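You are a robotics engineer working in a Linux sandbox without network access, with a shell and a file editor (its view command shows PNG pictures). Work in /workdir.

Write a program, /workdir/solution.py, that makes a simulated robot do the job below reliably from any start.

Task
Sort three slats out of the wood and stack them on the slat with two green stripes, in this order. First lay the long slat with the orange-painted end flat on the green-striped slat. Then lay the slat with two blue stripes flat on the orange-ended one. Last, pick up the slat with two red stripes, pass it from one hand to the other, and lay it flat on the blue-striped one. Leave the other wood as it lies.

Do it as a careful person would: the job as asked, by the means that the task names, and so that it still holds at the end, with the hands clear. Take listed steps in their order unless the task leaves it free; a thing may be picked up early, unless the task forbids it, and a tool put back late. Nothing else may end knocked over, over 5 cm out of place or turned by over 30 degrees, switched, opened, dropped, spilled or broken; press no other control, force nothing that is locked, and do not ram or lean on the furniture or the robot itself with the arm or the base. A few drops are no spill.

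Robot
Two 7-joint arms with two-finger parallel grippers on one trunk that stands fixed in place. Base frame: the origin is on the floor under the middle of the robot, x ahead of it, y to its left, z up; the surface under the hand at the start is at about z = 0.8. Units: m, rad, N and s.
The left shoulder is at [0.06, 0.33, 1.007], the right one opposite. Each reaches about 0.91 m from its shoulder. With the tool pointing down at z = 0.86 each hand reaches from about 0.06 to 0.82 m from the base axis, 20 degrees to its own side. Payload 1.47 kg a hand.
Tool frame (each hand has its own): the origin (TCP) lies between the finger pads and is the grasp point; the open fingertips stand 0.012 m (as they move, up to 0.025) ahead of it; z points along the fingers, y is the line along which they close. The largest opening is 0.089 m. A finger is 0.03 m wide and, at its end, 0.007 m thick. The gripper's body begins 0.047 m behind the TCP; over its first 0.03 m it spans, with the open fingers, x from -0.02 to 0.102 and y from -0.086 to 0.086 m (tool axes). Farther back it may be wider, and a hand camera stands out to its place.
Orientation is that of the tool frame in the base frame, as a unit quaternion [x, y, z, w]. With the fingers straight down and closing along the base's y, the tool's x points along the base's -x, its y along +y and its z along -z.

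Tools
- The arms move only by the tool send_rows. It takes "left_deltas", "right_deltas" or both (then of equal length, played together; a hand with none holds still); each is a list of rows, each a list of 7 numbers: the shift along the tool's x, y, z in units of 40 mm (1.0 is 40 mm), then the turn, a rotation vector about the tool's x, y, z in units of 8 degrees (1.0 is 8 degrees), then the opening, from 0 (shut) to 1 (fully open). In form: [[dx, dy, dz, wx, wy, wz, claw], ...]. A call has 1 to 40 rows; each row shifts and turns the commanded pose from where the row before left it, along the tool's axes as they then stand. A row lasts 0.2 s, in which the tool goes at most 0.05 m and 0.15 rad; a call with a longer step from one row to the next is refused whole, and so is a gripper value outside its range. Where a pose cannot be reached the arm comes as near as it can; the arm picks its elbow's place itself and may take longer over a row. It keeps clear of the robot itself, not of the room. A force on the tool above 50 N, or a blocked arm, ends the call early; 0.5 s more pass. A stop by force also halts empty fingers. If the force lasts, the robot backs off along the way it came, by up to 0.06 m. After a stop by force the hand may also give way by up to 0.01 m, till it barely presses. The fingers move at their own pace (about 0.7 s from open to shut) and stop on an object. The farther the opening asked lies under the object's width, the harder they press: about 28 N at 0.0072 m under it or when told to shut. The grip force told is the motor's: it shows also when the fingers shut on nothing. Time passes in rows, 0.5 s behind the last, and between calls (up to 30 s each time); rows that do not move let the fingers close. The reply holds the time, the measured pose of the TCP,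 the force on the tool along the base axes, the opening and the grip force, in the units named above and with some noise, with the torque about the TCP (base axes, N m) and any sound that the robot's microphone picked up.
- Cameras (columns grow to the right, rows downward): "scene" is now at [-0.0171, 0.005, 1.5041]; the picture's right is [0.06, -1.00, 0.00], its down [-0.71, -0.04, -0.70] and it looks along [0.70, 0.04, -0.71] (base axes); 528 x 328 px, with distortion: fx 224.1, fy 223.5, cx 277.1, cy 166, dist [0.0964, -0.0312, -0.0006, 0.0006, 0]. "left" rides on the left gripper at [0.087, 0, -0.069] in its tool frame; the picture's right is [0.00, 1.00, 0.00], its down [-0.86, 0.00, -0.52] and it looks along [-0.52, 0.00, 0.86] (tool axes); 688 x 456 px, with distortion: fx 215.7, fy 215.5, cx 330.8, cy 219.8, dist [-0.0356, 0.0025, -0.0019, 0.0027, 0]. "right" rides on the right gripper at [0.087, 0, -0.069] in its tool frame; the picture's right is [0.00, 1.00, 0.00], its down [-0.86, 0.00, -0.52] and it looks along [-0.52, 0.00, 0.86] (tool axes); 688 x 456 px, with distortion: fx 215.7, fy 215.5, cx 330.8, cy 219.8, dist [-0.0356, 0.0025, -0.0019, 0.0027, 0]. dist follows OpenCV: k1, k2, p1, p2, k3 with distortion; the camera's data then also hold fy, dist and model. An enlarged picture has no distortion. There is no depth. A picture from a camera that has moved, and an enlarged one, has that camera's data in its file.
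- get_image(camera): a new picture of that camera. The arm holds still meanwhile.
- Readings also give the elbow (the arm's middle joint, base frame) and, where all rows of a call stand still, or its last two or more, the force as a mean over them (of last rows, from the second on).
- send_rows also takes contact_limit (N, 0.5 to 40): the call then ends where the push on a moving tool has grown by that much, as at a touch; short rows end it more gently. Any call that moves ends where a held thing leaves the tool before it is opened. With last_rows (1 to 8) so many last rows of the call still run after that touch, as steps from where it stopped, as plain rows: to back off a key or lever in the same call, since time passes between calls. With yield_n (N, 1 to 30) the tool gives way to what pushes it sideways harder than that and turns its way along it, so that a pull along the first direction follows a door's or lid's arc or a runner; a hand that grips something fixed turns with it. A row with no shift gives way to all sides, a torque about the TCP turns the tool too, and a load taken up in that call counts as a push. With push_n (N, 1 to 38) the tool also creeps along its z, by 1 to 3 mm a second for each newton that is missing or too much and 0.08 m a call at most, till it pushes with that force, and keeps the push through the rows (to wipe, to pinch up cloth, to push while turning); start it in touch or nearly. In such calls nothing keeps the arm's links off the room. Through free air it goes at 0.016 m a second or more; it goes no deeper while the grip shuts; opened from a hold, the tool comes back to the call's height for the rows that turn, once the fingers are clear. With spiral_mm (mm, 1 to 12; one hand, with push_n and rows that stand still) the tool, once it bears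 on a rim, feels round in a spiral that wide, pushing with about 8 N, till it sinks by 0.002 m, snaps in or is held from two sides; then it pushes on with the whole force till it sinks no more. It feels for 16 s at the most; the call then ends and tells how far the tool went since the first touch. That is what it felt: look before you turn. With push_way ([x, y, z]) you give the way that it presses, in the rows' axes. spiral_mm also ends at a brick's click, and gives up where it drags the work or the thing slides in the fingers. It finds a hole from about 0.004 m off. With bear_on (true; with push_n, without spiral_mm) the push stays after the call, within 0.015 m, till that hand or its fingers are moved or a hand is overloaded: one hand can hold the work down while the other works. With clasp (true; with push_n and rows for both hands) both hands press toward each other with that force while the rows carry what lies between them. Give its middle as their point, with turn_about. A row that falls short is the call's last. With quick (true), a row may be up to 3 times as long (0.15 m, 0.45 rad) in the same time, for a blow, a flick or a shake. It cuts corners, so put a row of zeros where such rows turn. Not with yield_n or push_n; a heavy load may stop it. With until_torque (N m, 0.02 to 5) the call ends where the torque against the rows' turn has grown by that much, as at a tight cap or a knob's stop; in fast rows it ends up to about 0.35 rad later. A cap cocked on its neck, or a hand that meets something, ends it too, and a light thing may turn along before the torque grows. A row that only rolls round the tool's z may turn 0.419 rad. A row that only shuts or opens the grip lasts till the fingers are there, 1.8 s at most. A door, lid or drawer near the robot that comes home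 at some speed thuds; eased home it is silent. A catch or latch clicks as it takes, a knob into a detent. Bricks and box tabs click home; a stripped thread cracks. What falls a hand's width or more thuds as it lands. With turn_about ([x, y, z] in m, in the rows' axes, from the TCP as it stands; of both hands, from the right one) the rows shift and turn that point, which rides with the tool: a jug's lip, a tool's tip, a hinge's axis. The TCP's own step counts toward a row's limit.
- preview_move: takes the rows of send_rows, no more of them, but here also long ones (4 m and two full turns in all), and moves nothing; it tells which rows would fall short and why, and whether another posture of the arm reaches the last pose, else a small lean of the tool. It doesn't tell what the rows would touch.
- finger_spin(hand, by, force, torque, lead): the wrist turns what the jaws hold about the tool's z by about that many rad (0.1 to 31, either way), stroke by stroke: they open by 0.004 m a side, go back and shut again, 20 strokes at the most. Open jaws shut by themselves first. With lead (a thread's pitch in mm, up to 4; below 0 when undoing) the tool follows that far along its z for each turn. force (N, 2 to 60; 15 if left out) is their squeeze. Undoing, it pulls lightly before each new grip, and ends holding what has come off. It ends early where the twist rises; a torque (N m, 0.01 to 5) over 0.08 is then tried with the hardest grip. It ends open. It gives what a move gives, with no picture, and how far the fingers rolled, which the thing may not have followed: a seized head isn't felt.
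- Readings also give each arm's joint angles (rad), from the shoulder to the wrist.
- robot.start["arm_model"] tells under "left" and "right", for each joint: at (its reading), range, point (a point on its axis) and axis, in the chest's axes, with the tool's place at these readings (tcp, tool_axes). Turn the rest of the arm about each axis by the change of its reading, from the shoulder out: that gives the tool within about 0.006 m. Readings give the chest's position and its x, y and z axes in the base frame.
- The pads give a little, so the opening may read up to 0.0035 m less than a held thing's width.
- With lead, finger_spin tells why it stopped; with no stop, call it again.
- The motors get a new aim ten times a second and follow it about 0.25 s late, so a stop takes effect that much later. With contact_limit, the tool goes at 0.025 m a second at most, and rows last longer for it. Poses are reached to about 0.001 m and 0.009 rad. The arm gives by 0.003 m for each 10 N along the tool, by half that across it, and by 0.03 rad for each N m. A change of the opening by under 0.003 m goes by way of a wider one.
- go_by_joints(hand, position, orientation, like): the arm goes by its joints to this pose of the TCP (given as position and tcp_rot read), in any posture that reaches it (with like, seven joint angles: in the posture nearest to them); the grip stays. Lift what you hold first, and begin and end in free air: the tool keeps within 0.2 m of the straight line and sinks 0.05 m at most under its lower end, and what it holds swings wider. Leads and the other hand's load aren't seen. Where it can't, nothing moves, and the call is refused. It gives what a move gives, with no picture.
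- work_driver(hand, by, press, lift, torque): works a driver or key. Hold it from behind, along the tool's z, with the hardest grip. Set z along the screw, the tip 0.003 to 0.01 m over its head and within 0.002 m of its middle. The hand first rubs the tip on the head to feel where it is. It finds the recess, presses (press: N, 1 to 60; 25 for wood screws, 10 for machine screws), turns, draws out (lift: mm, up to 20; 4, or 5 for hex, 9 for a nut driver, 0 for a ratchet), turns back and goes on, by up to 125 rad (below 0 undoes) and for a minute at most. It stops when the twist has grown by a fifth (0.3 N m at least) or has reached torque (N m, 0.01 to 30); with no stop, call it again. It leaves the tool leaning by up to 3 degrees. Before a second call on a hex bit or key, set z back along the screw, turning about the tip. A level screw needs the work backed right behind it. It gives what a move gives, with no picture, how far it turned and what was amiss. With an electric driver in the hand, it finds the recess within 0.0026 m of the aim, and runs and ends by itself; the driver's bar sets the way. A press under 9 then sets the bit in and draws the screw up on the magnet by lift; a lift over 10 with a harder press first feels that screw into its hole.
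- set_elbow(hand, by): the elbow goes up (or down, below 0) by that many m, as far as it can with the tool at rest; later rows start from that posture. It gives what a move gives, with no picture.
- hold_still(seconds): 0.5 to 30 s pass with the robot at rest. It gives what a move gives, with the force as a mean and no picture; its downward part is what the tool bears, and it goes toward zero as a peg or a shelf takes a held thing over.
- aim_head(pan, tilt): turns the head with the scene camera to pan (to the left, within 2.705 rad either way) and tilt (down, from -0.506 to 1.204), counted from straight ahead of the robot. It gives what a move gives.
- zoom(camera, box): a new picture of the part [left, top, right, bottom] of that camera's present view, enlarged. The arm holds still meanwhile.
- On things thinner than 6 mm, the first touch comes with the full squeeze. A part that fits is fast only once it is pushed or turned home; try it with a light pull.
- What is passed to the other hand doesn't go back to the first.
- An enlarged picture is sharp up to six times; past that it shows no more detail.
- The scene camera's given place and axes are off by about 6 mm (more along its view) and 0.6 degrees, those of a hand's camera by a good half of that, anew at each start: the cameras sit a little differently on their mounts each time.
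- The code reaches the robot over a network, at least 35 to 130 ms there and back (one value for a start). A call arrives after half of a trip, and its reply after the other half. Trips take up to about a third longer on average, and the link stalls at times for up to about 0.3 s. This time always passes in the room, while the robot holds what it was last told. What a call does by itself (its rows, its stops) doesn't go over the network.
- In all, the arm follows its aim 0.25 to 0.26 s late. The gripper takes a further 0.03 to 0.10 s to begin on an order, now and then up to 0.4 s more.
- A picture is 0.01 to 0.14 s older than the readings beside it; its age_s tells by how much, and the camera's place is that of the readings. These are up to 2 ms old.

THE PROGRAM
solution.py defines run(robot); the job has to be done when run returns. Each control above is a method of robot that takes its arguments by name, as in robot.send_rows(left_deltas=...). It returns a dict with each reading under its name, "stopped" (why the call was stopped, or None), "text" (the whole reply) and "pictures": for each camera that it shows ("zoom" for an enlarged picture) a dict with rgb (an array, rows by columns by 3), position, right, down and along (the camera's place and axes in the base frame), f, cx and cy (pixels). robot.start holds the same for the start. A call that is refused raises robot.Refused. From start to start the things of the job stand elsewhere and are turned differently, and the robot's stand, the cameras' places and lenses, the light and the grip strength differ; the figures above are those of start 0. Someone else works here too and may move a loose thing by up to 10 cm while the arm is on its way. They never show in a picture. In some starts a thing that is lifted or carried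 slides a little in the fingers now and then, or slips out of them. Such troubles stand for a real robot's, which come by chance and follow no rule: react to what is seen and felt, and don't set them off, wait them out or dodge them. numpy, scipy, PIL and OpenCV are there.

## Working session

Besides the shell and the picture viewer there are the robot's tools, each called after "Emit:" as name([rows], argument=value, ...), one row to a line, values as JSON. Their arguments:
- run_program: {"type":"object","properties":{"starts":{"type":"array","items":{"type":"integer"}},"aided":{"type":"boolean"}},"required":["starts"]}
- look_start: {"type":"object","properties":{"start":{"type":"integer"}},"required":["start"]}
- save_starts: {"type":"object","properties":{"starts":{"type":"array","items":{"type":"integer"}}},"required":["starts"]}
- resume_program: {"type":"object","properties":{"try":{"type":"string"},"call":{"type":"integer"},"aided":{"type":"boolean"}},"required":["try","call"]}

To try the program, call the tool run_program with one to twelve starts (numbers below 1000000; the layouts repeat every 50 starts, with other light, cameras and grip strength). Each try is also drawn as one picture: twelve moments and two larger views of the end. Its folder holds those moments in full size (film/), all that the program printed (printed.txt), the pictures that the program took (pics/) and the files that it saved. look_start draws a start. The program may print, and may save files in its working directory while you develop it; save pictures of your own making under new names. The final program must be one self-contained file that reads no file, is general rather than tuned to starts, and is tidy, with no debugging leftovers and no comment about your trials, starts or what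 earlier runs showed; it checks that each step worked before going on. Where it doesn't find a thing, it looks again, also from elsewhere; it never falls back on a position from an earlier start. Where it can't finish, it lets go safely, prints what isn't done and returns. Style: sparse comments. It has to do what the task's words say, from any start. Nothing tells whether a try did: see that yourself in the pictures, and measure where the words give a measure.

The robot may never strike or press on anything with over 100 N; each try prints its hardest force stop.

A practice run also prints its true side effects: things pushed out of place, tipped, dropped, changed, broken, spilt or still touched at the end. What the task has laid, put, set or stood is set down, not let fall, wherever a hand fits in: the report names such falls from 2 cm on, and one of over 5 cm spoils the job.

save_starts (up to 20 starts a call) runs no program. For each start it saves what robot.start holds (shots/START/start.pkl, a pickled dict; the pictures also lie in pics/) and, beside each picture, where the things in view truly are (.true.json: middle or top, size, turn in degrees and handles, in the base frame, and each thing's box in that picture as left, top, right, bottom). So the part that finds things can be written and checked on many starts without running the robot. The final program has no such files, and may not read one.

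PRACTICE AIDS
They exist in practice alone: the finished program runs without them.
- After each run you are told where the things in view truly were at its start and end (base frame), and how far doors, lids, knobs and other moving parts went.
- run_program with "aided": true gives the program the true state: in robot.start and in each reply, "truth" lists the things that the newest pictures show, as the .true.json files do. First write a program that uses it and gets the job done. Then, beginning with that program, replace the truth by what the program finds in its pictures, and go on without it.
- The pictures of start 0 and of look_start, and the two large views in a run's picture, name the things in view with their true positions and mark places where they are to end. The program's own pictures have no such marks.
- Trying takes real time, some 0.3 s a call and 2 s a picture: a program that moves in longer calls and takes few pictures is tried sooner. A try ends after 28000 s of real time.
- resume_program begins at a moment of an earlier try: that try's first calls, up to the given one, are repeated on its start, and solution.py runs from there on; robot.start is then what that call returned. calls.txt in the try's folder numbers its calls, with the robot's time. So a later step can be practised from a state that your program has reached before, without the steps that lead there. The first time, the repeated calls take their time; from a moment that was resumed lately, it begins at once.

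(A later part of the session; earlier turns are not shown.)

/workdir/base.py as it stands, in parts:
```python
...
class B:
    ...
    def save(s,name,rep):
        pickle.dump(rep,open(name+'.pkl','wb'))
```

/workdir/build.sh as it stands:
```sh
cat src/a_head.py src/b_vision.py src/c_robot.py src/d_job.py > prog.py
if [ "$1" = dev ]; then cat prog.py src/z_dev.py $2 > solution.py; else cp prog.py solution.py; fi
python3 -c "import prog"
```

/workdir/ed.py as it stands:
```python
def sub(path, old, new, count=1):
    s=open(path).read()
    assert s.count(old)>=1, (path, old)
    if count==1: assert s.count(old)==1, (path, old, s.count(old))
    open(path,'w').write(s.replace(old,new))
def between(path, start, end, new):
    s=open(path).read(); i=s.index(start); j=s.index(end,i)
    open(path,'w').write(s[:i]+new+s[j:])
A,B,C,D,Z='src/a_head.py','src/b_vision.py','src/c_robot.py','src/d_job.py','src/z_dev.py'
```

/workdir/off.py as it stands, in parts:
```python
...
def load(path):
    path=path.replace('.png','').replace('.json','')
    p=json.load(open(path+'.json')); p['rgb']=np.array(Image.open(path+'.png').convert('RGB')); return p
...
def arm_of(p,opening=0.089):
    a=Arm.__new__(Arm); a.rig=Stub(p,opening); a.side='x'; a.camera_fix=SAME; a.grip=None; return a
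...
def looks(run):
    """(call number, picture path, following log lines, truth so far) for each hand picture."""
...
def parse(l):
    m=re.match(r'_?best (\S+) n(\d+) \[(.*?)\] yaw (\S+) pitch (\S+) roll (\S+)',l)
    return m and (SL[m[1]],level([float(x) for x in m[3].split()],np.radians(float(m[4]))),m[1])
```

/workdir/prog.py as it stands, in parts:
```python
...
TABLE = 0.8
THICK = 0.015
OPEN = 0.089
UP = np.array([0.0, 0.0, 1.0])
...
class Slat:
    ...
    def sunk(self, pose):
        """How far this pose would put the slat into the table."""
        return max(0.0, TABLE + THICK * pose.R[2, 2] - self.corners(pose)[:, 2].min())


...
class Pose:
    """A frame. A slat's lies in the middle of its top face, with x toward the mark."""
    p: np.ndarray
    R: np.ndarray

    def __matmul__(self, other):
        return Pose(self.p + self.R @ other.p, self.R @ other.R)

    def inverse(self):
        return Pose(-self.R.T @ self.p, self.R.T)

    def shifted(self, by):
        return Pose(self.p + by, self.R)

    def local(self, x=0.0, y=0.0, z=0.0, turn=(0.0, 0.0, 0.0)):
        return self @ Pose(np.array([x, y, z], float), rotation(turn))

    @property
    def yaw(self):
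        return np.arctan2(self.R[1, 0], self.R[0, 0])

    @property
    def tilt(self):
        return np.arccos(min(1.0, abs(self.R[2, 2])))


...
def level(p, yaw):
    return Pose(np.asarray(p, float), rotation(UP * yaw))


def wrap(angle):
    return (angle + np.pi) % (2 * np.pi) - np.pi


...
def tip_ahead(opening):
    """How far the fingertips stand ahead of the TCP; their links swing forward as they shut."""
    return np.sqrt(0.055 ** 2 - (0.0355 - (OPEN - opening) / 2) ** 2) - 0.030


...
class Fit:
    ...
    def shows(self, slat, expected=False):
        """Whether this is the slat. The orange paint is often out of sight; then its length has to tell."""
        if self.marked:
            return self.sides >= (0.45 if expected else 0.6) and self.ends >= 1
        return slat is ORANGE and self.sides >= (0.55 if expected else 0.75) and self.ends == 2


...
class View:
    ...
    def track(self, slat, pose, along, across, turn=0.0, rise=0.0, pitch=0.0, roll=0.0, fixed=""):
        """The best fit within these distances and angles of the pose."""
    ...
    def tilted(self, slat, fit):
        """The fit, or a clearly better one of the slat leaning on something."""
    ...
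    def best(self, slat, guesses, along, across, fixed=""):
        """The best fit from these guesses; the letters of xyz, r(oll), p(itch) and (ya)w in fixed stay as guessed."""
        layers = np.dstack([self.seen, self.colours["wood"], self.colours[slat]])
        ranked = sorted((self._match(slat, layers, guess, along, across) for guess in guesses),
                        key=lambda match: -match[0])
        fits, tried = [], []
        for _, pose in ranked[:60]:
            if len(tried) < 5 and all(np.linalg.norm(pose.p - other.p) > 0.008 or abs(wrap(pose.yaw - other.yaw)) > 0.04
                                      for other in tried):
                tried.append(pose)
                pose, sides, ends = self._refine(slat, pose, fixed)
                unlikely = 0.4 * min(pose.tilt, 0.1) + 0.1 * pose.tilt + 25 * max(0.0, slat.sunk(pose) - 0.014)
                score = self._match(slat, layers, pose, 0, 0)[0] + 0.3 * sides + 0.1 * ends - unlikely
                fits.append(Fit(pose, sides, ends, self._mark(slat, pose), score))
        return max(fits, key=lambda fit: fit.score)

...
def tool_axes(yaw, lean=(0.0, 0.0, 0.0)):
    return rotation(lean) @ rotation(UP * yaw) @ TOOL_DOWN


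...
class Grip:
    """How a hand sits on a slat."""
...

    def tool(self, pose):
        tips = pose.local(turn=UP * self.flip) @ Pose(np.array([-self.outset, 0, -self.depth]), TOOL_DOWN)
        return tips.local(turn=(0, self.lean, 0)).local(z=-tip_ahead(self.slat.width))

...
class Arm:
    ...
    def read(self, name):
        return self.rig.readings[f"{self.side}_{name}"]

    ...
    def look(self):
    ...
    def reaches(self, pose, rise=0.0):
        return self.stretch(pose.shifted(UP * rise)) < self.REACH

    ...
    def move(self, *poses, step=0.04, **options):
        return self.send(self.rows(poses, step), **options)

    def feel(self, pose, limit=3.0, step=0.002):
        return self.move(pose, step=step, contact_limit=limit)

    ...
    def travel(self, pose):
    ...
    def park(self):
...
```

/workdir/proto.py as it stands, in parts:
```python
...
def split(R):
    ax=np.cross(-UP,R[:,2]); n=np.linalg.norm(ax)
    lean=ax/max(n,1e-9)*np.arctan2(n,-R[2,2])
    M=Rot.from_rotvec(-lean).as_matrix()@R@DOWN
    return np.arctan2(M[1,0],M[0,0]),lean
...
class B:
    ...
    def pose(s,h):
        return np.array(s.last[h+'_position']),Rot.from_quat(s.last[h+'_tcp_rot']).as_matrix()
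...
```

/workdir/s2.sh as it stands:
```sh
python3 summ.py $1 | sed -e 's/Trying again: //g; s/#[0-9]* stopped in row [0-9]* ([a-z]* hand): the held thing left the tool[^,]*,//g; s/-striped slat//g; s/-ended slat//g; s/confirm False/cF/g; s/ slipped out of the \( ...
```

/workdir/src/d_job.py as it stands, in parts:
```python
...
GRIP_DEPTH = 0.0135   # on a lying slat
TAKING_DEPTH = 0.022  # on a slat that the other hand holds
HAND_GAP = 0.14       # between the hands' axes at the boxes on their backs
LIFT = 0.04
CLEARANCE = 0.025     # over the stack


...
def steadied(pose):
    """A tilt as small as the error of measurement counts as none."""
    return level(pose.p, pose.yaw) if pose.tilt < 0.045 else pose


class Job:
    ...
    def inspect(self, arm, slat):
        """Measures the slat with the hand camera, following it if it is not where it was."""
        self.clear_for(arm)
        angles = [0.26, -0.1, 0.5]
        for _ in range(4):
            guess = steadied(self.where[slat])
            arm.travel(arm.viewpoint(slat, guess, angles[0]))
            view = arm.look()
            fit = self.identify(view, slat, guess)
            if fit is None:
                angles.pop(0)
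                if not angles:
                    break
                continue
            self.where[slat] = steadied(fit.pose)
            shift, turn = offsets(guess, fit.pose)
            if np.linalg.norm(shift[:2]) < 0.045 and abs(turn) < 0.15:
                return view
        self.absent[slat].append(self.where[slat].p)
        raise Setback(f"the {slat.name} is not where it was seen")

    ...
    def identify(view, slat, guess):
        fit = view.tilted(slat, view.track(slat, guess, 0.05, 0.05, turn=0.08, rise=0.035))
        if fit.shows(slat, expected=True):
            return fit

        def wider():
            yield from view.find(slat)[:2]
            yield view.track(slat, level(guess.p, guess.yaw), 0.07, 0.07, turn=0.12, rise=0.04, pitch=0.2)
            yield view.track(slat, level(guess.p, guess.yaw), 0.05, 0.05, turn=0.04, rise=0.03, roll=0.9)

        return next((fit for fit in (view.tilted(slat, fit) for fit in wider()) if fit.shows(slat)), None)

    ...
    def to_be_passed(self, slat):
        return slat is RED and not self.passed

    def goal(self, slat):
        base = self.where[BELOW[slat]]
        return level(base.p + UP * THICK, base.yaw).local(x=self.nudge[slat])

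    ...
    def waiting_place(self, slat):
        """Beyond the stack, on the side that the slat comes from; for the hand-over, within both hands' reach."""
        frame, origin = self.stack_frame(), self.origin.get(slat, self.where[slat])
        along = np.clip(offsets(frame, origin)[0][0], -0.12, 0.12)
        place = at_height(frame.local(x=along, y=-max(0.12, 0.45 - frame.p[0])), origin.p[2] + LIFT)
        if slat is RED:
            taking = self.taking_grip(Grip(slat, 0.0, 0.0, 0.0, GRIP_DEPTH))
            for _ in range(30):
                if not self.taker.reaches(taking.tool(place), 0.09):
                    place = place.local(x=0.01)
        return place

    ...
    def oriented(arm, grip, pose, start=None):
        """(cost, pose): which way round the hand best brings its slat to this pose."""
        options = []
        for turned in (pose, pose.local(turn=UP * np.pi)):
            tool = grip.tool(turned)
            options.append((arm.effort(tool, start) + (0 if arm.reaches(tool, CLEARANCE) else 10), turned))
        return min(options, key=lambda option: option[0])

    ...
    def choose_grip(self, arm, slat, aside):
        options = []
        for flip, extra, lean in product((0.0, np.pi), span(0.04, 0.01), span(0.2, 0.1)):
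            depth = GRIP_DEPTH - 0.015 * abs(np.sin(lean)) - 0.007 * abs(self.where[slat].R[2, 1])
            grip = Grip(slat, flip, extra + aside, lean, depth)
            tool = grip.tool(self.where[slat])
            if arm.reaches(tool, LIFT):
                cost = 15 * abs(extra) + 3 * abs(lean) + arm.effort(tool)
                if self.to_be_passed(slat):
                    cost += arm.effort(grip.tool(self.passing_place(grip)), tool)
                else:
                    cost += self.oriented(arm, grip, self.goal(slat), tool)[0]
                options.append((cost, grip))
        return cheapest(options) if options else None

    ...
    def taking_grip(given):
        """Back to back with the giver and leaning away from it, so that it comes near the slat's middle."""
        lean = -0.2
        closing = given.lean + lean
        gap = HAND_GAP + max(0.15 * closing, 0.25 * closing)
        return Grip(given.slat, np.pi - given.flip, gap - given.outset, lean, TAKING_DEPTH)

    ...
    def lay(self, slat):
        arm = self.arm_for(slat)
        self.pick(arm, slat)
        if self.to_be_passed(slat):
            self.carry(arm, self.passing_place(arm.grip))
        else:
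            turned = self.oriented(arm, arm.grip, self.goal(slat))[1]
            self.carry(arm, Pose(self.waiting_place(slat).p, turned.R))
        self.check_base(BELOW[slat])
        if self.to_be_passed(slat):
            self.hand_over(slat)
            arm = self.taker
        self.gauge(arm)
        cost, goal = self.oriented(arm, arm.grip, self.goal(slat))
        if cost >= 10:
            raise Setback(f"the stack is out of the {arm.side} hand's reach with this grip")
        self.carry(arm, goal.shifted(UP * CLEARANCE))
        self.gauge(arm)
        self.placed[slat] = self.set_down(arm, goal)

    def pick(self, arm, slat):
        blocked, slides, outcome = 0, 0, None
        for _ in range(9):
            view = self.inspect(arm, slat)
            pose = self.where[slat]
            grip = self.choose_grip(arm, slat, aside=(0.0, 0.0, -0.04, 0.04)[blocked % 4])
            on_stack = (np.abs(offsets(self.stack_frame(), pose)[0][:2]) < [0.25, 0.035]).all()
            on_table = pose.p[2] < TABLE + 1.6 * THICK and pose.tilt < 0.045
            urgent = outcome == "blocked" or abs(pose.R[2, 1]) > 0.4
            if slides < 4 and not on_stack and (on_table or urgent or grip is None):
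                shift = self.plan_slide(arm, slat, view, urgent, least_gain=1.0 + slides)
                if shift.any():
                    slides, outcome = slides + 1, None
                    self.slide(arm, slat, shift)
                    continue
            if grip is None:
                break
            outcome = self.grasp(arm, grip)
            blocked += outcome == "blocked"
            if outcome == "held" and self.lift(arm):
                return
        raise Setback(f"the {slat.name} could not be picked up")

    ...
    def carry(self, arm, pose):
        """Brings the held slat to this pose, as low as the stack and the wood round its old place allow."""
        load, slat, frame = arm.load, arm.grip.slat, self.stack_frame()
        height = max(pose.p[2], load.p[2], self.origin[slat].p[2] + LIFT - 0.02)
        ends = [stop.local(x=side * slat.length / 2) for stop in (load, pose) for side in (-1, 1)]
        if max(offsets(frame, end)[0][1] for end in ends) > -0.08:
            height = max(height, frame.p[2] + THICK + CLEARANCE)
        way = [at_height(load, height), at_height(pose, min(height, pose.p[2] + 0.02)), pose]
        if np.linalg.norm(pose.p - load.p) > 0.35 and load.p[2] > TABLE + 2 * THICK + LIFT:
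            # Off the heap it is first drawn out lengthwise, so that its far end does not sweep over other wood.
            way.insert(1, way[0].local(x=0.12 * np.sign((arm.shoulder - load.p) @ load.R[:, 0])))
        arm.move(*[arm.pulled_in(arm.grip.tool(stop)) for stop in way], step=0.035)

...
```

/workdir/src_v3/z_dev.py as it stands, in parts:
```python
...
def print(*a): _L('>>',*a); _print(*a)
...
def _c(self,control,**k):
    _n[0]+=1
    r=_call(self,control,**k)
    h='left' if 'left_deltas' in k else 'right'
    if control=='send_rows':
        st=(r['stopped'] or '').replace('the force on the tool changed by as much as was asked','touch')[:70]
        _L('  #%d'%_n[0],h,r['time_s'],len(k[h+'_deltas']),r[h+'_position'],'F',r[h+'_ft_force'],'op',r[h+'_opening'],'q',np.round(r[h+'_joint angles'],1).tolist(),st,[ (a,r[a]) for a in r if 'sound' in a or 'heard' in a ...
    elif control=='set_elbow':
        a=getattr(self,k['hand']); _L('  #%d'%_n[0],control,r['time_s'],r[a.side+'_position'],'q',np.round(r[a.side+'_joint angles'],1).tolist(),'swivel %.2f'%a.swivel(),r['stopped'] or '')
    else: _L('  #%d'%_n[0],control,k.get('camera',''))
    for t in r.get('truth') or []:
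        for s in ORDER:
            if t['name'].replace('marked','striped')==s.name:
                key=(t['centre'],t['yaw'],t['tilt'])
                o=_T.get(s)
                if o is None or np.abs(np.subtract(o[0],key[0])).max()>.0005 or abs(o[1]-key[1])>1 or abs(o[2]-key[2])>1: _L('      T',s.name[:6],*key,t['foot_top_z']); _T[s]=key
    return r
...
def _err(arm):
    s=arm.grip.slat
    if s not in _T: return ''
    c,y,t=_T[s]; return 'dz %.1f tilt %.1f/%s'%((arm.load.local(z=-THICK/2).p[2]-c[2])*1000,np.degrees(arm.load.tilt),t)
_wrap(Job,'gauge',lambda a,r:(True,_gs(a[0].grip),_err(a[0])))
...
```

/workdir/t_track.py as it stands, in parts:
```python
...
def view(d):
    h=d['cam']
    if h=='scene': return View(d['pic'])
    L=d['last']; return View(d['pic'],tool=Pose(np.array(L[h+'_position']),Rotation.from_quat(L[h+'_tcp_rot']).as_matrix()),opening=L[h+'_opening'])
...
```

View /workdir/runs/013_start10/pics/099_right.png

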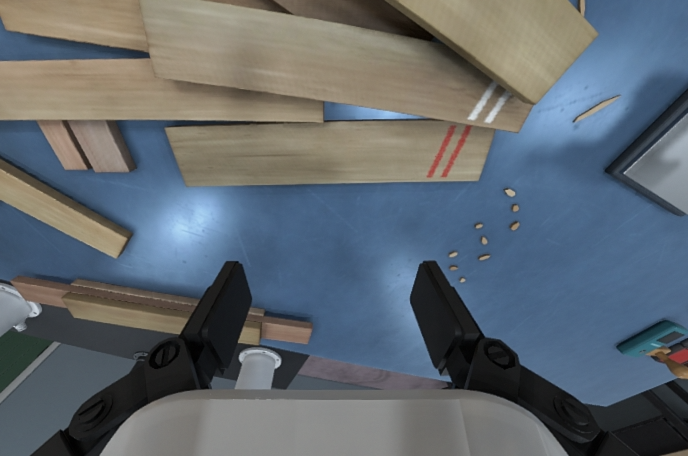

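```bash
cd /workdir && cat > e2.py <<'EOF'
from ed import *
sub(B,'''unlikely = 0.4 * min(pose.tilt, 0.1) + 0.1 * pose.tilt + 25 * max(0.0, slat.sunk(pose) - 0.014)''',
'''unlikely = 0.4 * min(pose.tilt, 0.1) + 0.1 * pose.tilt + 0.1 * (slat.sunk(pose) / 0.012) ** 2''')
sub(D,'''view.track(slat, guess, 0.05, 0.05, turn=0.08, rise=0.035))
        if fit.shows(slat, expected=True):''','''view.track(slat, guess, 0.05, 0.05, turn=0.08, rise=0.035, fixed="rp"))
        if fit.shows(slat, expected=True):''')
EOF
python3 e2.py && sh build.sh dev && cat > t_id.py <<'EOF'
from off import *
import sys,time
from multiprocessing import Pool
def one(job):
    run,n,pic,lines,T=job
    slat,g,key=parse(lines[0]); tr=T.get(key)
    rng=np.random.default_rng(n)
    g=level(tr[0]+[*rng.uniform(-.012,.012,2),rng.uniform(-.01,.02)],np.radians(tr[1])+rng.uniform(-.03,.03))
    if np.cos(g.yaw-parse(lines[0])[1].yaw)<0: g=g.local(turn=UP*np.pi)
    v=arm_of(load(pic)).look(); t=time.time()
    h=Job.identify(v,slat,g)
    if h is None: return (1,'%s #%d %s tilt %.0f NONE'%(run[5:],n,key,tr[2]),None)
    e=(h.pose.local(z=-THICK/2).p-tr[0])*1000; dy=np.degrees(wrap(2*(h.pose.yaw-np.radians(tr[1])))/2)
    bad=abs(np.degrees(h.pose.tilt)-tr[2])>2.5 or np.abs(e).max()>9 or abs(dy)>1.4
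    return (bad,'%s #%d %s tilt %.1f/%.0f err %s yaw %.1f sides %.2f ends %d sc %.2f'%(run[5:],n,key,np.degrees(h.pose.tilt),tr[2],e.round(),dy,h.sides,h.ends,h.score),np.r_[e,dy,h.sides])
jobs=[];seen=set()
for a in sys.argv[1:]:
  for r in sorted(glob.glob('runs/'+a+'*')):
    for x in looks(r):
        if x[2] and parse(x[2][0]) and json.load(open(x[1][:-3]+'json'))['position'][2]>1.0 and not any(l.startswith(('gauge','confirm')) for l in x[2]) and len([l for l in x[2] if parse(l)])>=3:
            tr=x[3].get(parse(x[2][0])[2]); k=(r,tuple(tr[0].round(2)),tr[2]//3)
            if tr[0][2]>.5 and k not in seen: jobs.append((r,*x)); seen.add(k)
print(len(jobs))
cv2.setNumThreads(1)
with Pool(2) as p: R=p.map(one,jobs)
for b,s,_ in R:
    if b: print(s)
E=np.array([r[2] for r in R if r[2] is not None]); print('rms',np.sqrt((E**2).mean(0)).round(2),'min sides',E[:,4].min())
EOF
time OMP_NUM_THREADS=1 timeout 570 python3 t_id.py 013
```

```text
111
013_start10 #13 orange tilt 0.0/2 err [ 2.  3. 11.] yaw -0.2 sides 1.00 ends 2 sc 1.63
013_start4 #12 orange tilt 0.0/2 err [9. 8. 6.] yaw -0.6 sides 0.95 ends 2 sc 1.58
013_start6 #122 red-st tilt 21.7/19 err [ 0. -2. -0.] yaw 0.4 sides 1.00 ends 2 sc 2.04
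rms [2.62 2.19 3.58 0.35 0.96] min sides 0.5384615384615384
real	3m20.628s
user	6m34.144s
sys	0m1.196s
```

```bash
cd /workdir && cat > e3.py <<'EOF'
from ed import *
sub(D,'''        fit = view.tilted(slat, view.track(slat, guess, 0.05, 0.05, turn=0.08, rise=0.035, fixed="rp"))
''','''        fit = view.tilted(slat, view.track(slat, guess, 0.05, 0.05, turn=0.08, rise=0.035, fixed="rp"))
''')
sub(D,'''view.track(slat, level(guess.p, guess.yaw), 0.07''','''view.track(slat, guess, 0.07''')
sub(D,'''view.track(slat, level(guess.p, guess.yaw), 0.05''','''view.track(slat, guess, 0.05''')
sub(D,'''guess = steadied(self.where[slat])
''','''guess = level(self.where[slat].p, self.where[slat].yaw)
''')
sub(D,'''on_table = pose.p[2] < TABLE + 1.6 * THICK and pose.tilt < 0.045''','''on_table = pose.p[2] < TABLE + 1.6 * THICK''')
EOF
python3 e3.py; cat > x_probe.py <<'EOF'
def run(robot):
    job=Job(robot); arm=job.rig.right
    for lean in (0.0,-0.4,-0.55,-0.7,-0.85,-1.0):
        base=Pose(np.array([0.5,-0.3,0.8]),tool_axes(np.pi/2))
        t=base.local(turn=(0,lean,0)).local(z=-tip_ahead(OPEN))
        arm.travel(t.shifted(UP*0.1))
        arm.move(t.shifted(UP*0.075))
        r=arm.feel(t.shifted(-UP*0.01),step=0.003)
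        T=arm.tool
        print(lean,r,'tcp h %.4f'%(T.p[2]-TABLE),'x axis z %.3f z axis z %.3f'%(T.R[2,0],T.R[2,2]))
    arm.park()
EOF
sh build.sh dev x_probe.py
```

```text
(no output)
```

Emit:
run_program(starts=[2])

```text
start 2: the program ran to its end; ended at 57 s after 20 calls; force stops 0; side effects: none; picture: runs/014_start2/film.png
truly, at the start (base frame, m): orange-ended slat middle [0.757, 0.343, 0.853], turned 25.0 degrees; green-marked slat middle [0.463, -0.135, 0.807], turned 81.0 degrees; blue-marked slat middle [0.764, -0.432, 0.807], turned -67.0 degrees; red-marked slat middle [0.822, -0.391, 0.807], turned -67.0 degrees; wooden slat middle [0.568, 0.513, 0.808], turned -7.0 degrees; wooden slat middle [0.624, 0.571, 0.808], turned -6.0 degrees; wooden slat middle [0.612, 0.448, 0.808], turned -7.0 degrees; white-ended offcut middle [0.654, 0.463, 0.823], turned -98.0 degrees; wooden slat middle [0.642, 0.06, 0.816], turned -112.0 degrees; blue-ended offcut middle [0.728, -0.075, 0.807], turned 22.0 degrees; wooden offcut middle [0.744, -0.12, 0.807], turned 23.0 degrees; wooden slat middle [0.632, 0.855, 0.829], turned -172.0 degrees; wooden slat middle [0.594, 0.898, 0.829], turned -172.0 degrees; wooden slat middle [0.636, 0.872, 0.83], turned -172.0 degrees; wooden slat middle [0.797, -0.142, 0.822], turned -69.0 degrees; wooden slat middle [0.615, 0.918, 0.829], turned -172.0 degrees
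truly, at the end (base frame, m): orange-ended slat middle [0.757, 0.343, 0.853], turned 25.0 degrees; green-marked slat middle [0.463, -0.135, 0.807], turned 81.0 degrees; blue-marked slat middle [0.764, -0.432, 0.807], turned -67.0 degrees; red-marked slat middle [0.822, -0.391, 0.807], turned -67.0 degrees; wooden slat middle [0.568, 0.513, 0.808], turned -7.0 degrees; wooden slat middle [0.624, 0.571, 0.808], turned -6.0 degrees; wooden slat middle [0.612, 0.448, 0.808], turned -7.0 degrees; white-ended offcut middle [0.654, 0.463, 0.823], turned -98.0 degrees; wooden slat middle [0.632, 0.855, 0.829], turned -172.0 degrees; wooden slat middle [0.594, 0.898, 0.829], turned -172.0 degrees; wooden slat middle [0.636, 0.872, 0.83], turned -172.0 degrees; wooden slat middle [0.615, 0.918, 0.829], turned -172.0 degrees; wooden offcut middle [0.573, 0.288, 0.807], turned 16.0 degrees
0.0 True tcp h 0.0272 x axis z 0.006 z axis z -1.000
-0.4 True tcp h 0.0319 x axis z -0.388 z axis z -0.922
-0.55 True tcp h 0.0335 x axis z -0.524 z axis z -0.852
-0.7 True tcp h 0.0339 x axis z -0.642 z axis z -0.767
-0.85 True tcp h 0.0343 x axis z -0.749 z axis z -0.662
-1.0 True tcp h 0.0454 x axis z -0.841 z axis z -0.540
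```

```bash
cd /workdir && cat > e4.py <<'EOF'
from ed import *
sub(D,'''        lean = -0.2
        closing = given.lean + lean
''','''        closing = given.lean + TAKING_LEAN
''')
sub(D,'gap - given.outset, lean, TAKING_DEPTH)','gap - given.outset, TAKING_LEAN, TAKING_DEPTH)')
sub(D,'''HAND_GAP = 0.14 ''','''TAKING_LEAN = -0.45
GIVING_OUTSET = 0.02  # the pads bear little twist, so both hands share the distance from the middle
HAND_GAP = 0.14 ''')
sub(D,'''            grip = Grip(slat, flip, extra + aside, lean, depth)
''','''            outset = GIVING_OUTSET + (extra + aside) / 2 if self.to_be_passed(slat) else extra + aside
            grip = Grip(slat, flip, outset, lean, depth)
''')
sub(D,'taking = self.taking_grip(Grip(slat, 0.0, 0.0, 0.0, GRIP_DEPTH))','taking = self.taking_grip(Grip(slat, 0.0, GIVING_OUTSET, 0.0, GRIP_DEPTH))')
sub(D,'''        self.carry(arm, goal.shifted(UP * CLEARANCE))''','''        self.carry(arm, goal.shifted(UP * arm.grip.clearance))''')
sub(D,'frame.p[2] + THICK + CLEARANCE)','frame.p[2] + THICK + arm.grip.clearance)')
sub(D,'arm.reaches(tool, CLEARANCE)','arm.reaches(tool, grip.clearance)')
sub(D,'''CLEARANCE = 0.025     # over the stack
''','')
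sub(C,'''    def tool(self, pose):
        tips = pose.local''','''    @property
    def clearance(self):
        """How high the slat is kept over the stack; one that is held off its middle may tip."""
        return min(0.025 + 0.25 * abs(self.outset), 0.042)

    def tool(self, pose):
        tips = pose.local''')
sub(Z,'''r[h+'_opening'],'q',''','''r[h+'_opening'],'q',''')
sub(Z,'''np.degrees(arm.load.tilt),t)''','''np.degrees(arm.load.tilt),t)+' N%.0f'%arm.read('grip_force')''')
EOF
python3 e4.py && sh build.sh dev && cat > pass.sh <<'EOF'
for d in $(ls -d runs/$1* | sort -t t -k3 -n); do echo "$d: $(awk '{a[NR]=$0} END{for(i=1;i<=NR;i++) if(a[i]~/has passed/){for(j=i-24;j<i+18;j++) if(a[j]~/^gauge/) print a[j]; break}}' $d/log.txt | sed -e "s/gauge (True, 'flip . outset//; s/lean//; s/depth//; s/', '/ /; s/')/ |/; s/tilt//" | tr -d '\n')"; done
EOF
```

```text
(no output)
```

Emit:
run_program(starts=[6,11,10,9,2], aided=true)

```text
start 6: the program ran to its end; ended at 252 s after 124 calls; force stops 0; side effects: none; picture: runs/015_start6/film.png
truly, at the start (base frame, m): orange-ended slat middle [0.707, 0.343, 0.853], turned 25.0 degrees; green-marked slat middle [0.423, -0.116, 0.807], turned -85.0 degrees; blue-marked slat middle [0.714, -0.432, 0.807], turned -67.0 degrees; red-marked slat middle [0.772, -0.391, 0.807], turned -67.0 degrees; wooden slat middle [0.518, 0.513, 0.808], turned -7.0 degrees; wooden slat middle [0.574, 0.571, 0.808], turned -6.0 degrees; wooden slat middle [0.592, 0.06, 0.816], turned -112.0 degrees; wooden slat middle [0.562, 0.448, 0.808], turned -7.0 degrees; white-ended offcut middle [0.604, 0.463, 0.823], turned -98.0 degrees; green-ended offcut middle [0.572, 0.151, 0.835], turned -96.0 degrees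; blue-ended offcut middle [0.678, -0.075, 0.807], turned 22.0 degrees; wooden offcut middle [0.694, -0.12, 0.807], turned 23.0 degrees; wooden slat middle [0.582, 0.855, 0.829], turned -172.0 degrees; wooden slat middle [0.544, 0.898, 0.829], turned -172.0 degrees; wooden slat middle [0.586, 0.872, 0.83], turned -172.0 degrees
truly, at the end (base frame, m): orange-ended slat middle [0.421, -0.115, 0.822], turned 95.0 degrees; green-marked slat middle [0.423, -0.116, 0.807], turned -85.0 degrees; blue-marked slat middle [0.422, -0.118, 0.837], turned -85.0 degrees; red-marked slat middle [0.423, -0.119, 0.852], turned -85.0 degrees; wooden slat middle [0.518, 0.513, 0.808], turned -7.0 degrees; wooden slat middle [0.574, 0.571, 0.808], turned -6.0 degrees; wooden slat middle [0.562, 0.448, 0.808], turned -7.0 degrees; white-ended offcut middle [0.604, 0.463, 0.823], turned -98.0 degrees; wood crumb middle [0.634, -0.639, 0.802], turned -68.0 degrees
The orange-ended slat lies on the green-striped slat.
The blue-striped slat lies on the orange-ended slat.
The red-striped slat has passed from the right hand to the left.
The red-striped slat lies on the blue-striped slat.

start 11: the program ran to its end; ended at 266 s after 124 calls; force stops 0; side effects: none; picture: runs/015_start11/film.png
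truly, at the start (base frame, m): orange-ended slat middle [0.657, 0.393, 0.853], turned 25.0 degrees; green-marked slat middle [0.3, -0.153, 0.807], turned -79.0 degrees; blue-marked slat middle [0.664, -0.382, 0.807], turned -67.0 degrees; red-marked slat middle [0.722, -0.341, 0.807], turned -67.0 degrees; green-ended offcut middle [0.522, 0.201, 0.835], turned -96.0 degrees; wooden slat middle [0.512, 0.262, 0.807], turned 26.0 degrees; wooden slat middle [0.516, 0.356, 0.822], turned 17.0 degrees; wooden slat middle [0.542, 0.11, 0.816], turned -112.0 degrees; wooden slat middle [0.639, 0.354, 0.839], turned 21.0 degrees; wooden offcut middle [0.644, -0.07, 0.807], turned 23.0 degrees; wooden slat middle [0.512, 0.498, 0.808], turned -7.0 degrees; blue-ended offcut middle [0.628, -0.025, 0.807], turned 22.0 degrees; white-ended offcut middle [0.554, 0.513, 0.823], turned -98.0 degrees; wooden slat middle [0.697, -0.092, 0.822], turned -69.0 degrees; wooden slat middle [0.715, 0.394, 0.807], turned -10.0 degrees; wooden slat middle [0.468, 0.563, 0.808], turned -7.0 degrees
truly, at the end (base frame, m): orange-ended slat middle [0.298, -0.151, 0.822], turned -80.0 degrees; green-marked slat middle [0.3, -0.153, 0.807], turned -79.0 degrees; blue-marked slat middle [0.299, -0.148, 0.837], turned -79.0 degrees; red-marked slat middle [0.299, -0.146, 0.852], turned -80.0 degrees; wooden slat middle [0.468, 0.563, 0.808], turned -7.0 degrees; wooden slat middle [0.524, 0.621, 0.808], turned -6.0 degrees; wooden slat middle [0.512, 0.498, 0.808], turned -7.0 degrees; white-ended offcut middle [0.554, 0.513, 0.823], turned -98.0 degrees; wood crumb middle [0.584, -0.589, 0.802], turned -68.0 degrees; wood crumb middle [0.603, -0.644, 0.802], turned 63.0 degrees; wooden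 slat middle [0.516, 0.356, 0.822], turned 17.0 degrees; wood crumb middle [0.622, -0.61, 0.802], turned -65.0 degrees; wood crumb middle [0.646, -0.589, 0.802], turned -40.0 degrees
The orange-ended slat lies on the green-striped slat.
The blue-striped slat lies on the orange-ended slat.
The red-striped slat has passed from the right hand to the left.
The red-striped slat lies on the blue-striped slat.

start 10: the program ran to its end; ended at 290 s after 143 calls; force stops 0; side effects: none; picture: runs/015_start10/film.png
truly, at the start (base frame, m): orange-ended slat middle [0.657, 0.443, 0.853], turned 25.0 degrees; green-marked slat middle [0.329, -0.114, 0.807], turned -81.0 degrees; blue-marked slat middle [0.664, -0.332, 0.807], turned -67.0 degrees; red-marked slat middle [0.722, -0.291, 0.807], turned -67.0 degrees; wooden slat middle [0.468, 0.613, 0.808], turned -7.0 degrees; wooden slat middle [0.524, 0.671, 0.808], turned -6.0 degrees; wooden slat middle [0.512, 0.548, 0.808], turned -7.0 degrees; white-ended offcut middle [0.554, 0.563, 0.823], turned -98.0 degrees; blue-ended offcut middle [0.628, 0.025, 0.807], turned 22.0 degrees; wooden offcut middle [0.644, -0.02, 0.807], turned 23.0 degrees; wooden slat middle [0.542, 0.16, 0.816], turned -112.0 degrees; wooden offcut middle [0.473, 0.388, 0.807], turned 16.0 degrees; wooden slat middle [0.516, 0.406, 0.822], turned 17.0 degrees; wooden slat middle [0.697, -0.042, 0.822], turned -69.0 degrees; green-ended offcut middle [0.522, 0.251, 0.835], turned -96.0 degrees; wooden slat middle [0.532, 0.955, 0.829], turned -172.0 degrees
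truly, at the end (base frame, m): orange-ended slat middle [0.331, -0.116, 0.822], turned -81.0 degrees; green-marked slat middle [0.329, -0.114, 0.807], turned -81.0 degrees; blue-marked slat middle [0.331, -0.117, 0.837], turned -80.0 degrees; red-marked slat middle [0.331, -0.117, 0.852], turned -80.0 degrees; wooden slat middle [0.468, 0.613, 0.808], turned -7.0 degrees; wooden slat middle [0.512, 0.548, 0.808], turned -7.0 degrees; wooden slat middle [0.524, 0.671, 0.808], turned -6.0 degrees; white-ended offcut middle [0.554, 0.563, 0.823], turned -98.0 degrees; wooden slat middle [0.516, 0.406, 0.822], turned 17.0 degrees; wood crumb middle [0.584, -0.539, 0.802], turned -68.0 degrees; wood crumb middle [0.603, -0.594, 0.802], turned 63.0 degrees; wood crumb middle [0.622, -0.56, 0.802], turned -65.0 degrees; wood crumb middle [0.646, -0.539, 0.802], turned -40.0 degrees; wooden slat middle [0.512, 0.313, 0.807], turned 26.0 degrees
The orange-ended slat lies on the green-striped slat.
Trying again: the blue-striped slat slipped out of the right hand.
The blue-striped slat lies on the orange-ended slat.
The red-striped slat has passed from the right hand to the left.
The red-striped slat lies on the blue-striped slat.

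start 9: the program ran to its end; ended at 262 s after 124 calls; force stops 0; side effects: none; picture: runs/015_start9/film.png
truly, at the start (base frame, m): orange-ended slat middle [0.707, 0.343, 0.853], turned 25.0 degrees; green-marked slat middle [0.388, -0.117, 0.807], turned -80.0 degrees; blue-marked slat middle [0.714, -0.432, 0.807], turned -67.0 degrees; red-marked slat middle [0.772, -0.391, 0.807], turned -67.0 degrees; wooden slat middle [0.518, 0.513, 0.808], turned -7.0 degrees; wooden slat middle [0.574, 0.571, 0.808], turned -6.0 degrees; blue-ended offcut middle [0.678, -0.075, 0.807], turned 22.0 degrees; wooden offcut middle [0.694, -0.12, 0.807], turned 23.0 degrees; wooden slat middle [0.592, 0.06, 0.816], turned -112.0 degrees; wooden slat middle [0.562, 0.448, 0.808], turned -7.0 degrees; wooden slat middle [0.747, -0.142, 0.822], turned -69.0 degrees; white-ended offcut middle [0.604, 0.463, 0.823], turned -98.0 degrees; wooden slat middle [0.582, 0.855, 0.829], turned -172.0 degrees; green-ended offcut middle [0.572, 0.151, 0.835], turned -96.0 degrees; wooden slat middle [0.544, 0.898, 0.829], turned -172.0 degrees; wooden slat middle [0.586, 0.872, 0.83], turned -172.0 degrees
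truly, at the end (base frame, m): orange-ended slat middle [0.387, -0.116, 0.822], turned -80.0 degrees; green-marked slat middle [0.388, -0.117, 0.807], turned -80.0 degrees; blue-marked slat middle [0.388, -0.116, 0.837], turned -80.0 degrees; red-marked slat middle [0.389, -0.115, 0.852], turned -80.0 degrees; wooden slat middle [0.518, 0.513, 0.808], turned -7.0 degrees; wooden slat middle [0.574, 0.571, 0.808], turned -6.0 degrees; wooden slat middle [0.562, 0.448, 0.808], turned -7.0 degrees; white-ended offcut middle [0.604, 0.463, 0.823], turned -98.0 degrees; wood crumb middle [0.634, -0.639, 0.802], turned -68.0 degrees
The orange-ended slat lies on the green-striped slat.
The blue-striped slat lies on the orange-ended slat.
The red-striped slat has passed from the right hand to the left.
The red-striped slat lies on the blue-striped slat.

start 2: the program ran to its end; ended at 255 s after 123 calls; force stops 0; side effects: none; picture: runs/015_start2/film.png
truly, at the start (base frame, m): orange-ended slat middle [0.757, 0.343, 0.853], turned 25.0 degrees; green-marked slat middle [0.463, -0.135, 0.807], turned 81.0 degrees; blue-marked slat middle [0.764, -0.432, 0.807], turned -67.0 degrees; red-marked slat middle [0.822, -0.391, 0.807], turned -67.0 degrees; wooden slat middle [0.568, 0.513, 0.808], turned -7.0 degrees; wooden slat middle [0.624, 0.571, 0.808], turned -6.0 degrees; wooden slat middle [0.612, 0.448, 0.808], turned -7.0 degrees; white-ended offcut middle [0.654, 0.463, 0.823], turned -98.0 degrees; wooden slat middle [0.642, 0.06, 0.816], turned -112.0 degrees; blue-ended offcut middle [0.728, -0.075, 0.807], turned 22.0 degrees; wooden offcut middle [0.744, -0.12, 0.807], turned 23.0 degrees; wooden slat middle [0.632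, 0.855, 0.829], turned -172.0 degrees; wooden slat middle [0.594, 0.898, 0.829], turned -172.0 degrees; wooden slat middle [0.636, 0.872, 0.83], turned -172.0 degrees; wooden slat middle [0.797, -0.142, 0.822], turned -69.0 degrees; wooden slat middle [0.615, 0.918, 0.829], turned -172.0 degrees
truly, at the end (base frame, m): orange-ended slat middle [0.462, -0.13, 0.822], turned 81.0 degrees; green-marked slat middle [0.463, -0.135, 0.807], turned 81.0 degrees; blue-marked slat middle [0.462, -0.128, 0.837], turned -99.0 degrees; red-marked slat middle [0.463, -0.128, 0.852], turned -100.0 degrees; wooden slat middle [0.568, 0.513, 0.808], turned -7.0 degrees; wooden slat middle [0.624, 0.571, 0.808], turned -6.0 degrees; wooden slat middle [0.612, 0.448, 0.808], turned -7.0 degrees
The orange-ended slat lies on the green-striped slat.
The blue-striped slat lies on the orange-ended slat.
The red-striped slat has passed from the right hand to the left.
The red-striped slat lies on the blue-striped slat.
```

```bash
cd /workdir; sh s2.sh 015 300; sh pass.sh 015; python3 - <<'EOF'
import glob
from PIL import Image
import re
ims=[]
for s in (6,11):
    L=open('runs/015_start%d/log.txt'%s).read().split('\n')
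    fs=[f for f in sorted(glob.glob('runs/015_start%d/pics/*left.png'%s))]
    ims.append(Image.open(fs[-4]))
o=Image.new('RGB',(1376,456)); o.paste(ims[0],(0,0)); o.paste(ims[1],(688,0)); o.save('m.png')
EOF
```

```text
015_start2 qmax [0.6 0.6 0.6 2.5] elb 3 | drag50, d8.0, drag60
015_start6 qmax [0.7 0.8 0.5 2.8] elb 3 | drag50, drag40
015_start9 qmax [0.7 0.9 0.6 2.5] elb 2 | d9.6, drag40, d6.5, drag40
015_start10 qmax [1.2 0.8 0.8 2.4] elb 3 | drag40,  #65 the blue FELL r, drag40
015_start11 qmax [0.8 1.1 0.8 2.7] elb 4 | drag50, d8.9, drag40
runs/015_start2:  0.0162  0.008  0.0129 dz 0.4  0.1/0 N25 | 0.0162  0.005  0.0128 dz -0.2  0.2/0 N25 | 0.0582  -0.446  0.0211 dz 0.0  0.5/0 N24 | 0.0582  -0.449  0.0208 dz -0.3  0.4/0 N25 | 0.0582  -0.548  0.0202 dz -0.1  5.4/6 N25 |
runs/015_start6:  0.0204  0.001  0.0130 dz 0.1  0.4/0 N19 | 0.0204  -0.001  0.0128 dz 0.2  0.4/1 N20 | 0.0514  -0.450  0.0225 dz 1.1  0.4/0 N20 | 0.0514  -0.444  0.0217 dz 0.5  0.5/0 N20 | 0.0514  -0.454  0.0223 dz 0.9  0.4/1 N20 |
runs/015_start9:  0.0204  0.006  0.0147 dz 0.2  0.4/0 N23 | 0.0204  0.007  0.0139 dz 0.2  0.3/0 N23 | 0.0534  -0.446  0.0199 dz -0.5  0.4/0 N23 | 0.0534  -0.445  0.0197 dz -1.5  0.2/0 N23 | 0.0534  -0.455  0.0198 dz -1.5  0.6/1 N22 |
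runs/015_start10:  0.0202  0.002  0.0131 dz 0.6  0.1/0 N27 | 0.0202  0.000  0.0134 dz 0.3  0.1/1 N29 | 0.0518  -0.451  0.0233 dz 0.9  0.2/1 N28 | 0.0518  -0.454  0.0232 dz 1.0  0.2/0 N28 | 0.0518  -0.464  0.0227 dz 0.1  0.7/1 N28 |
runs/015_start11:  0.0200  0.008  0.0145 dz 1.0  0.5/0 N28 | 0.0200  0.005  0.0139 dz -0.2  0.4/1 N28 | 0.0531  -0.452  0.0221 dz 0.2  0.4/1 N28 | 0.0531  -0.438  0.0224 dz 1.4  0.9/1 N28 | 0.0531  -0.442  0.0227 dz 2.4  0.4/1 N28 |
```

View /workdir/m.png

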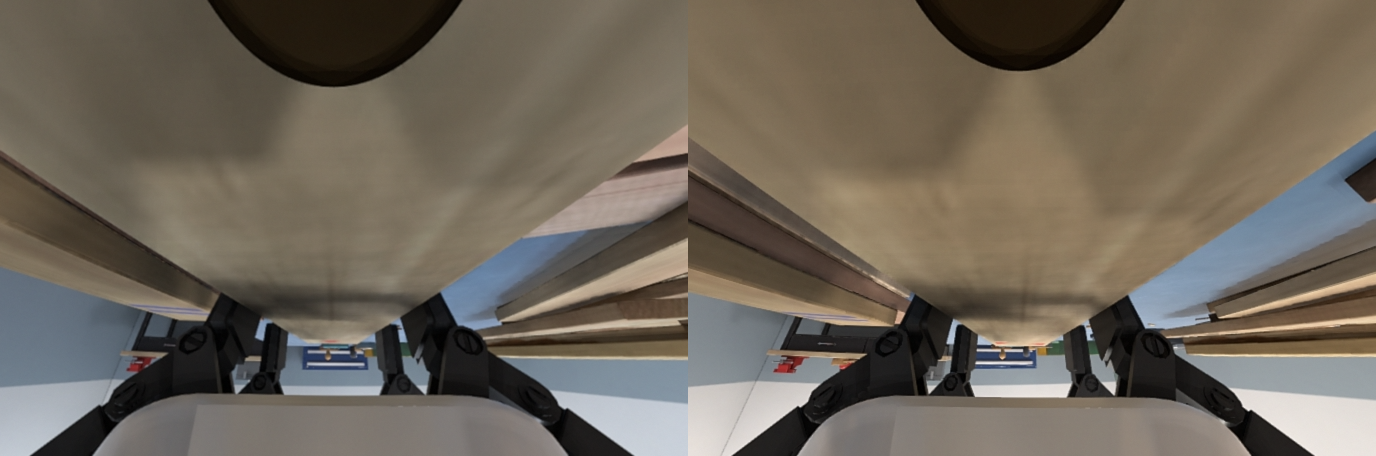

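```bash
cd /workdir && for s in 6 10 11; do grep -B12 -A1 "has passed" runs/015_start$s/log.txt | grep "  #.* \(left\|right\) " | cut -c1-130; echo; done
```

```text
  #106 left 212.7 8 [0.5439, -0.1641, 0.8936] F [0.2, 0.6, -0.5] op 0.0888 q [0.4, 0.6, 0.4, 1.5, 0.1, 0.7, 2.3]  
  #107 left 213.4 1 [0.5476, -0.1665, 0.8946] F [0.0, -0.1, -0.4] op 0.0888 q [0.4, 0.7, 0.4, 1.5, 0.1, 0.7, 2.3]  
  #108 left 215.8 9 [0.5472, -0.1665, 0.8503] F [0.1, 0.2, 0.3] op 0.0888 q [0.4, 0.7, 0.4, 1.5, 0.1, 0.6, 2.3]  
  #109 left 217.5 1 [0.5475, -0.1666, 0.8501] F [-2.6, 0.6, 0.7] op 0.0728 q [0.4, 0.7, 0.4, 1.5, 0.1, 0.6, 2.3]  
  #111 right 219.3 1 [0.5546, -0.2456, 0.8606] F [-0.7, 0.4, -0.5] op 0.0888 q [0.4, 0.2, -0.3, 2.1, 0.1, 0.8, 1.6]  
  #112 right 221.1 6 [0.5587, -0.3064, 0.9393] F [-0.3, 0.2, 0.1] op 0.0888 q [0.4, 0.1, -0.3, 2.0, 0.1, 1.0, 1.5]  

  #124 left 249.8 21 [0.4543, -0.1273, 0.9213] F [0.3, -0.8, 0.3] op 0.0888 q [0.3, 0.3, 0.5, 2.0, 0.2, 0.5, 2.4]  
  #126 left 252.7 8 [0.4595, -0.1527, 0.8937] F [-0.1, 0.3, -0.6] op 0.0888 q [0.4, 0.4, 0.5, 1.9, 0.1, 0.5, 2.4]  
  #127 left 255.3 10 [0.4596, -0.1537, 0.8478] F [0.7, -0.1, -0.1] op 0.0888 q [0.4, 0.5, 0.5, 1.9, 0.1, 0.4, 2.4]  
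  #128 left 257.0 1 [0.4596, -0.1537, 0.8479] F [0.1, -0.2, 0.4] op 0.0727 q [0.4, 0.5, 0.5, 1.9, 0.1, 0.4, 2.4]  
  #130 right 259.3 1 [0.4729, -0.2323, 0.8592] F [-0.3, -0.2, -0.1] op 0.0887 q [0.4, 0.0, -0.2, 2.4, 0.0, 0.8, 1.6]  
  #131 right 261.1 6 [0.4822, -0.2923, 0.9405] F [-0.9, -0.6, 0.3] op 0.0887 q [0.4, -0.1, -0.3, 2.3, -0.0, 1.0, 1.5]  

  #107 left 227.2 8 [0.4567, -0.1729, 0.8924] F [-0.6, 0.0, -0.3] op 0.089 q [0.3, 0.5, 0.6, 1.9, -0.1, 0.5, 2.6]  
  #108 left 229.8 10 [0.4598, -0.1756, 0.8473] F [-0.1, 0.6, 0.2] op 0.089 q [0.3, 0.6, 0.6, 1.9, -0.2, 0.4, 2.7]  
  #109 left 231.5 1 [0.4582, -0.1759, 0.8472] F [-3.0, 2.2, 1.0] op 0.073 q [0.3, 0.6, 0.6, 1.9, -0.2, 0.4, 2.7]  
  #111 right 234.8 1 [0.472, -0.2547, 0.8568] F [0.2, 1.2, 0.2] op 0.0888 q [0.7, -0.0, -0.5, 2.4, -0.0, 0.8, 1.6]  
  #112 right 236.6 6 [0.484, -0.3136, 0.9392] F [1.1, -0.8, -0.3] op 0.0888 q [0.6, -0.1, -0.6, 2.3, -0.1, 1.0, 1.5]  
```

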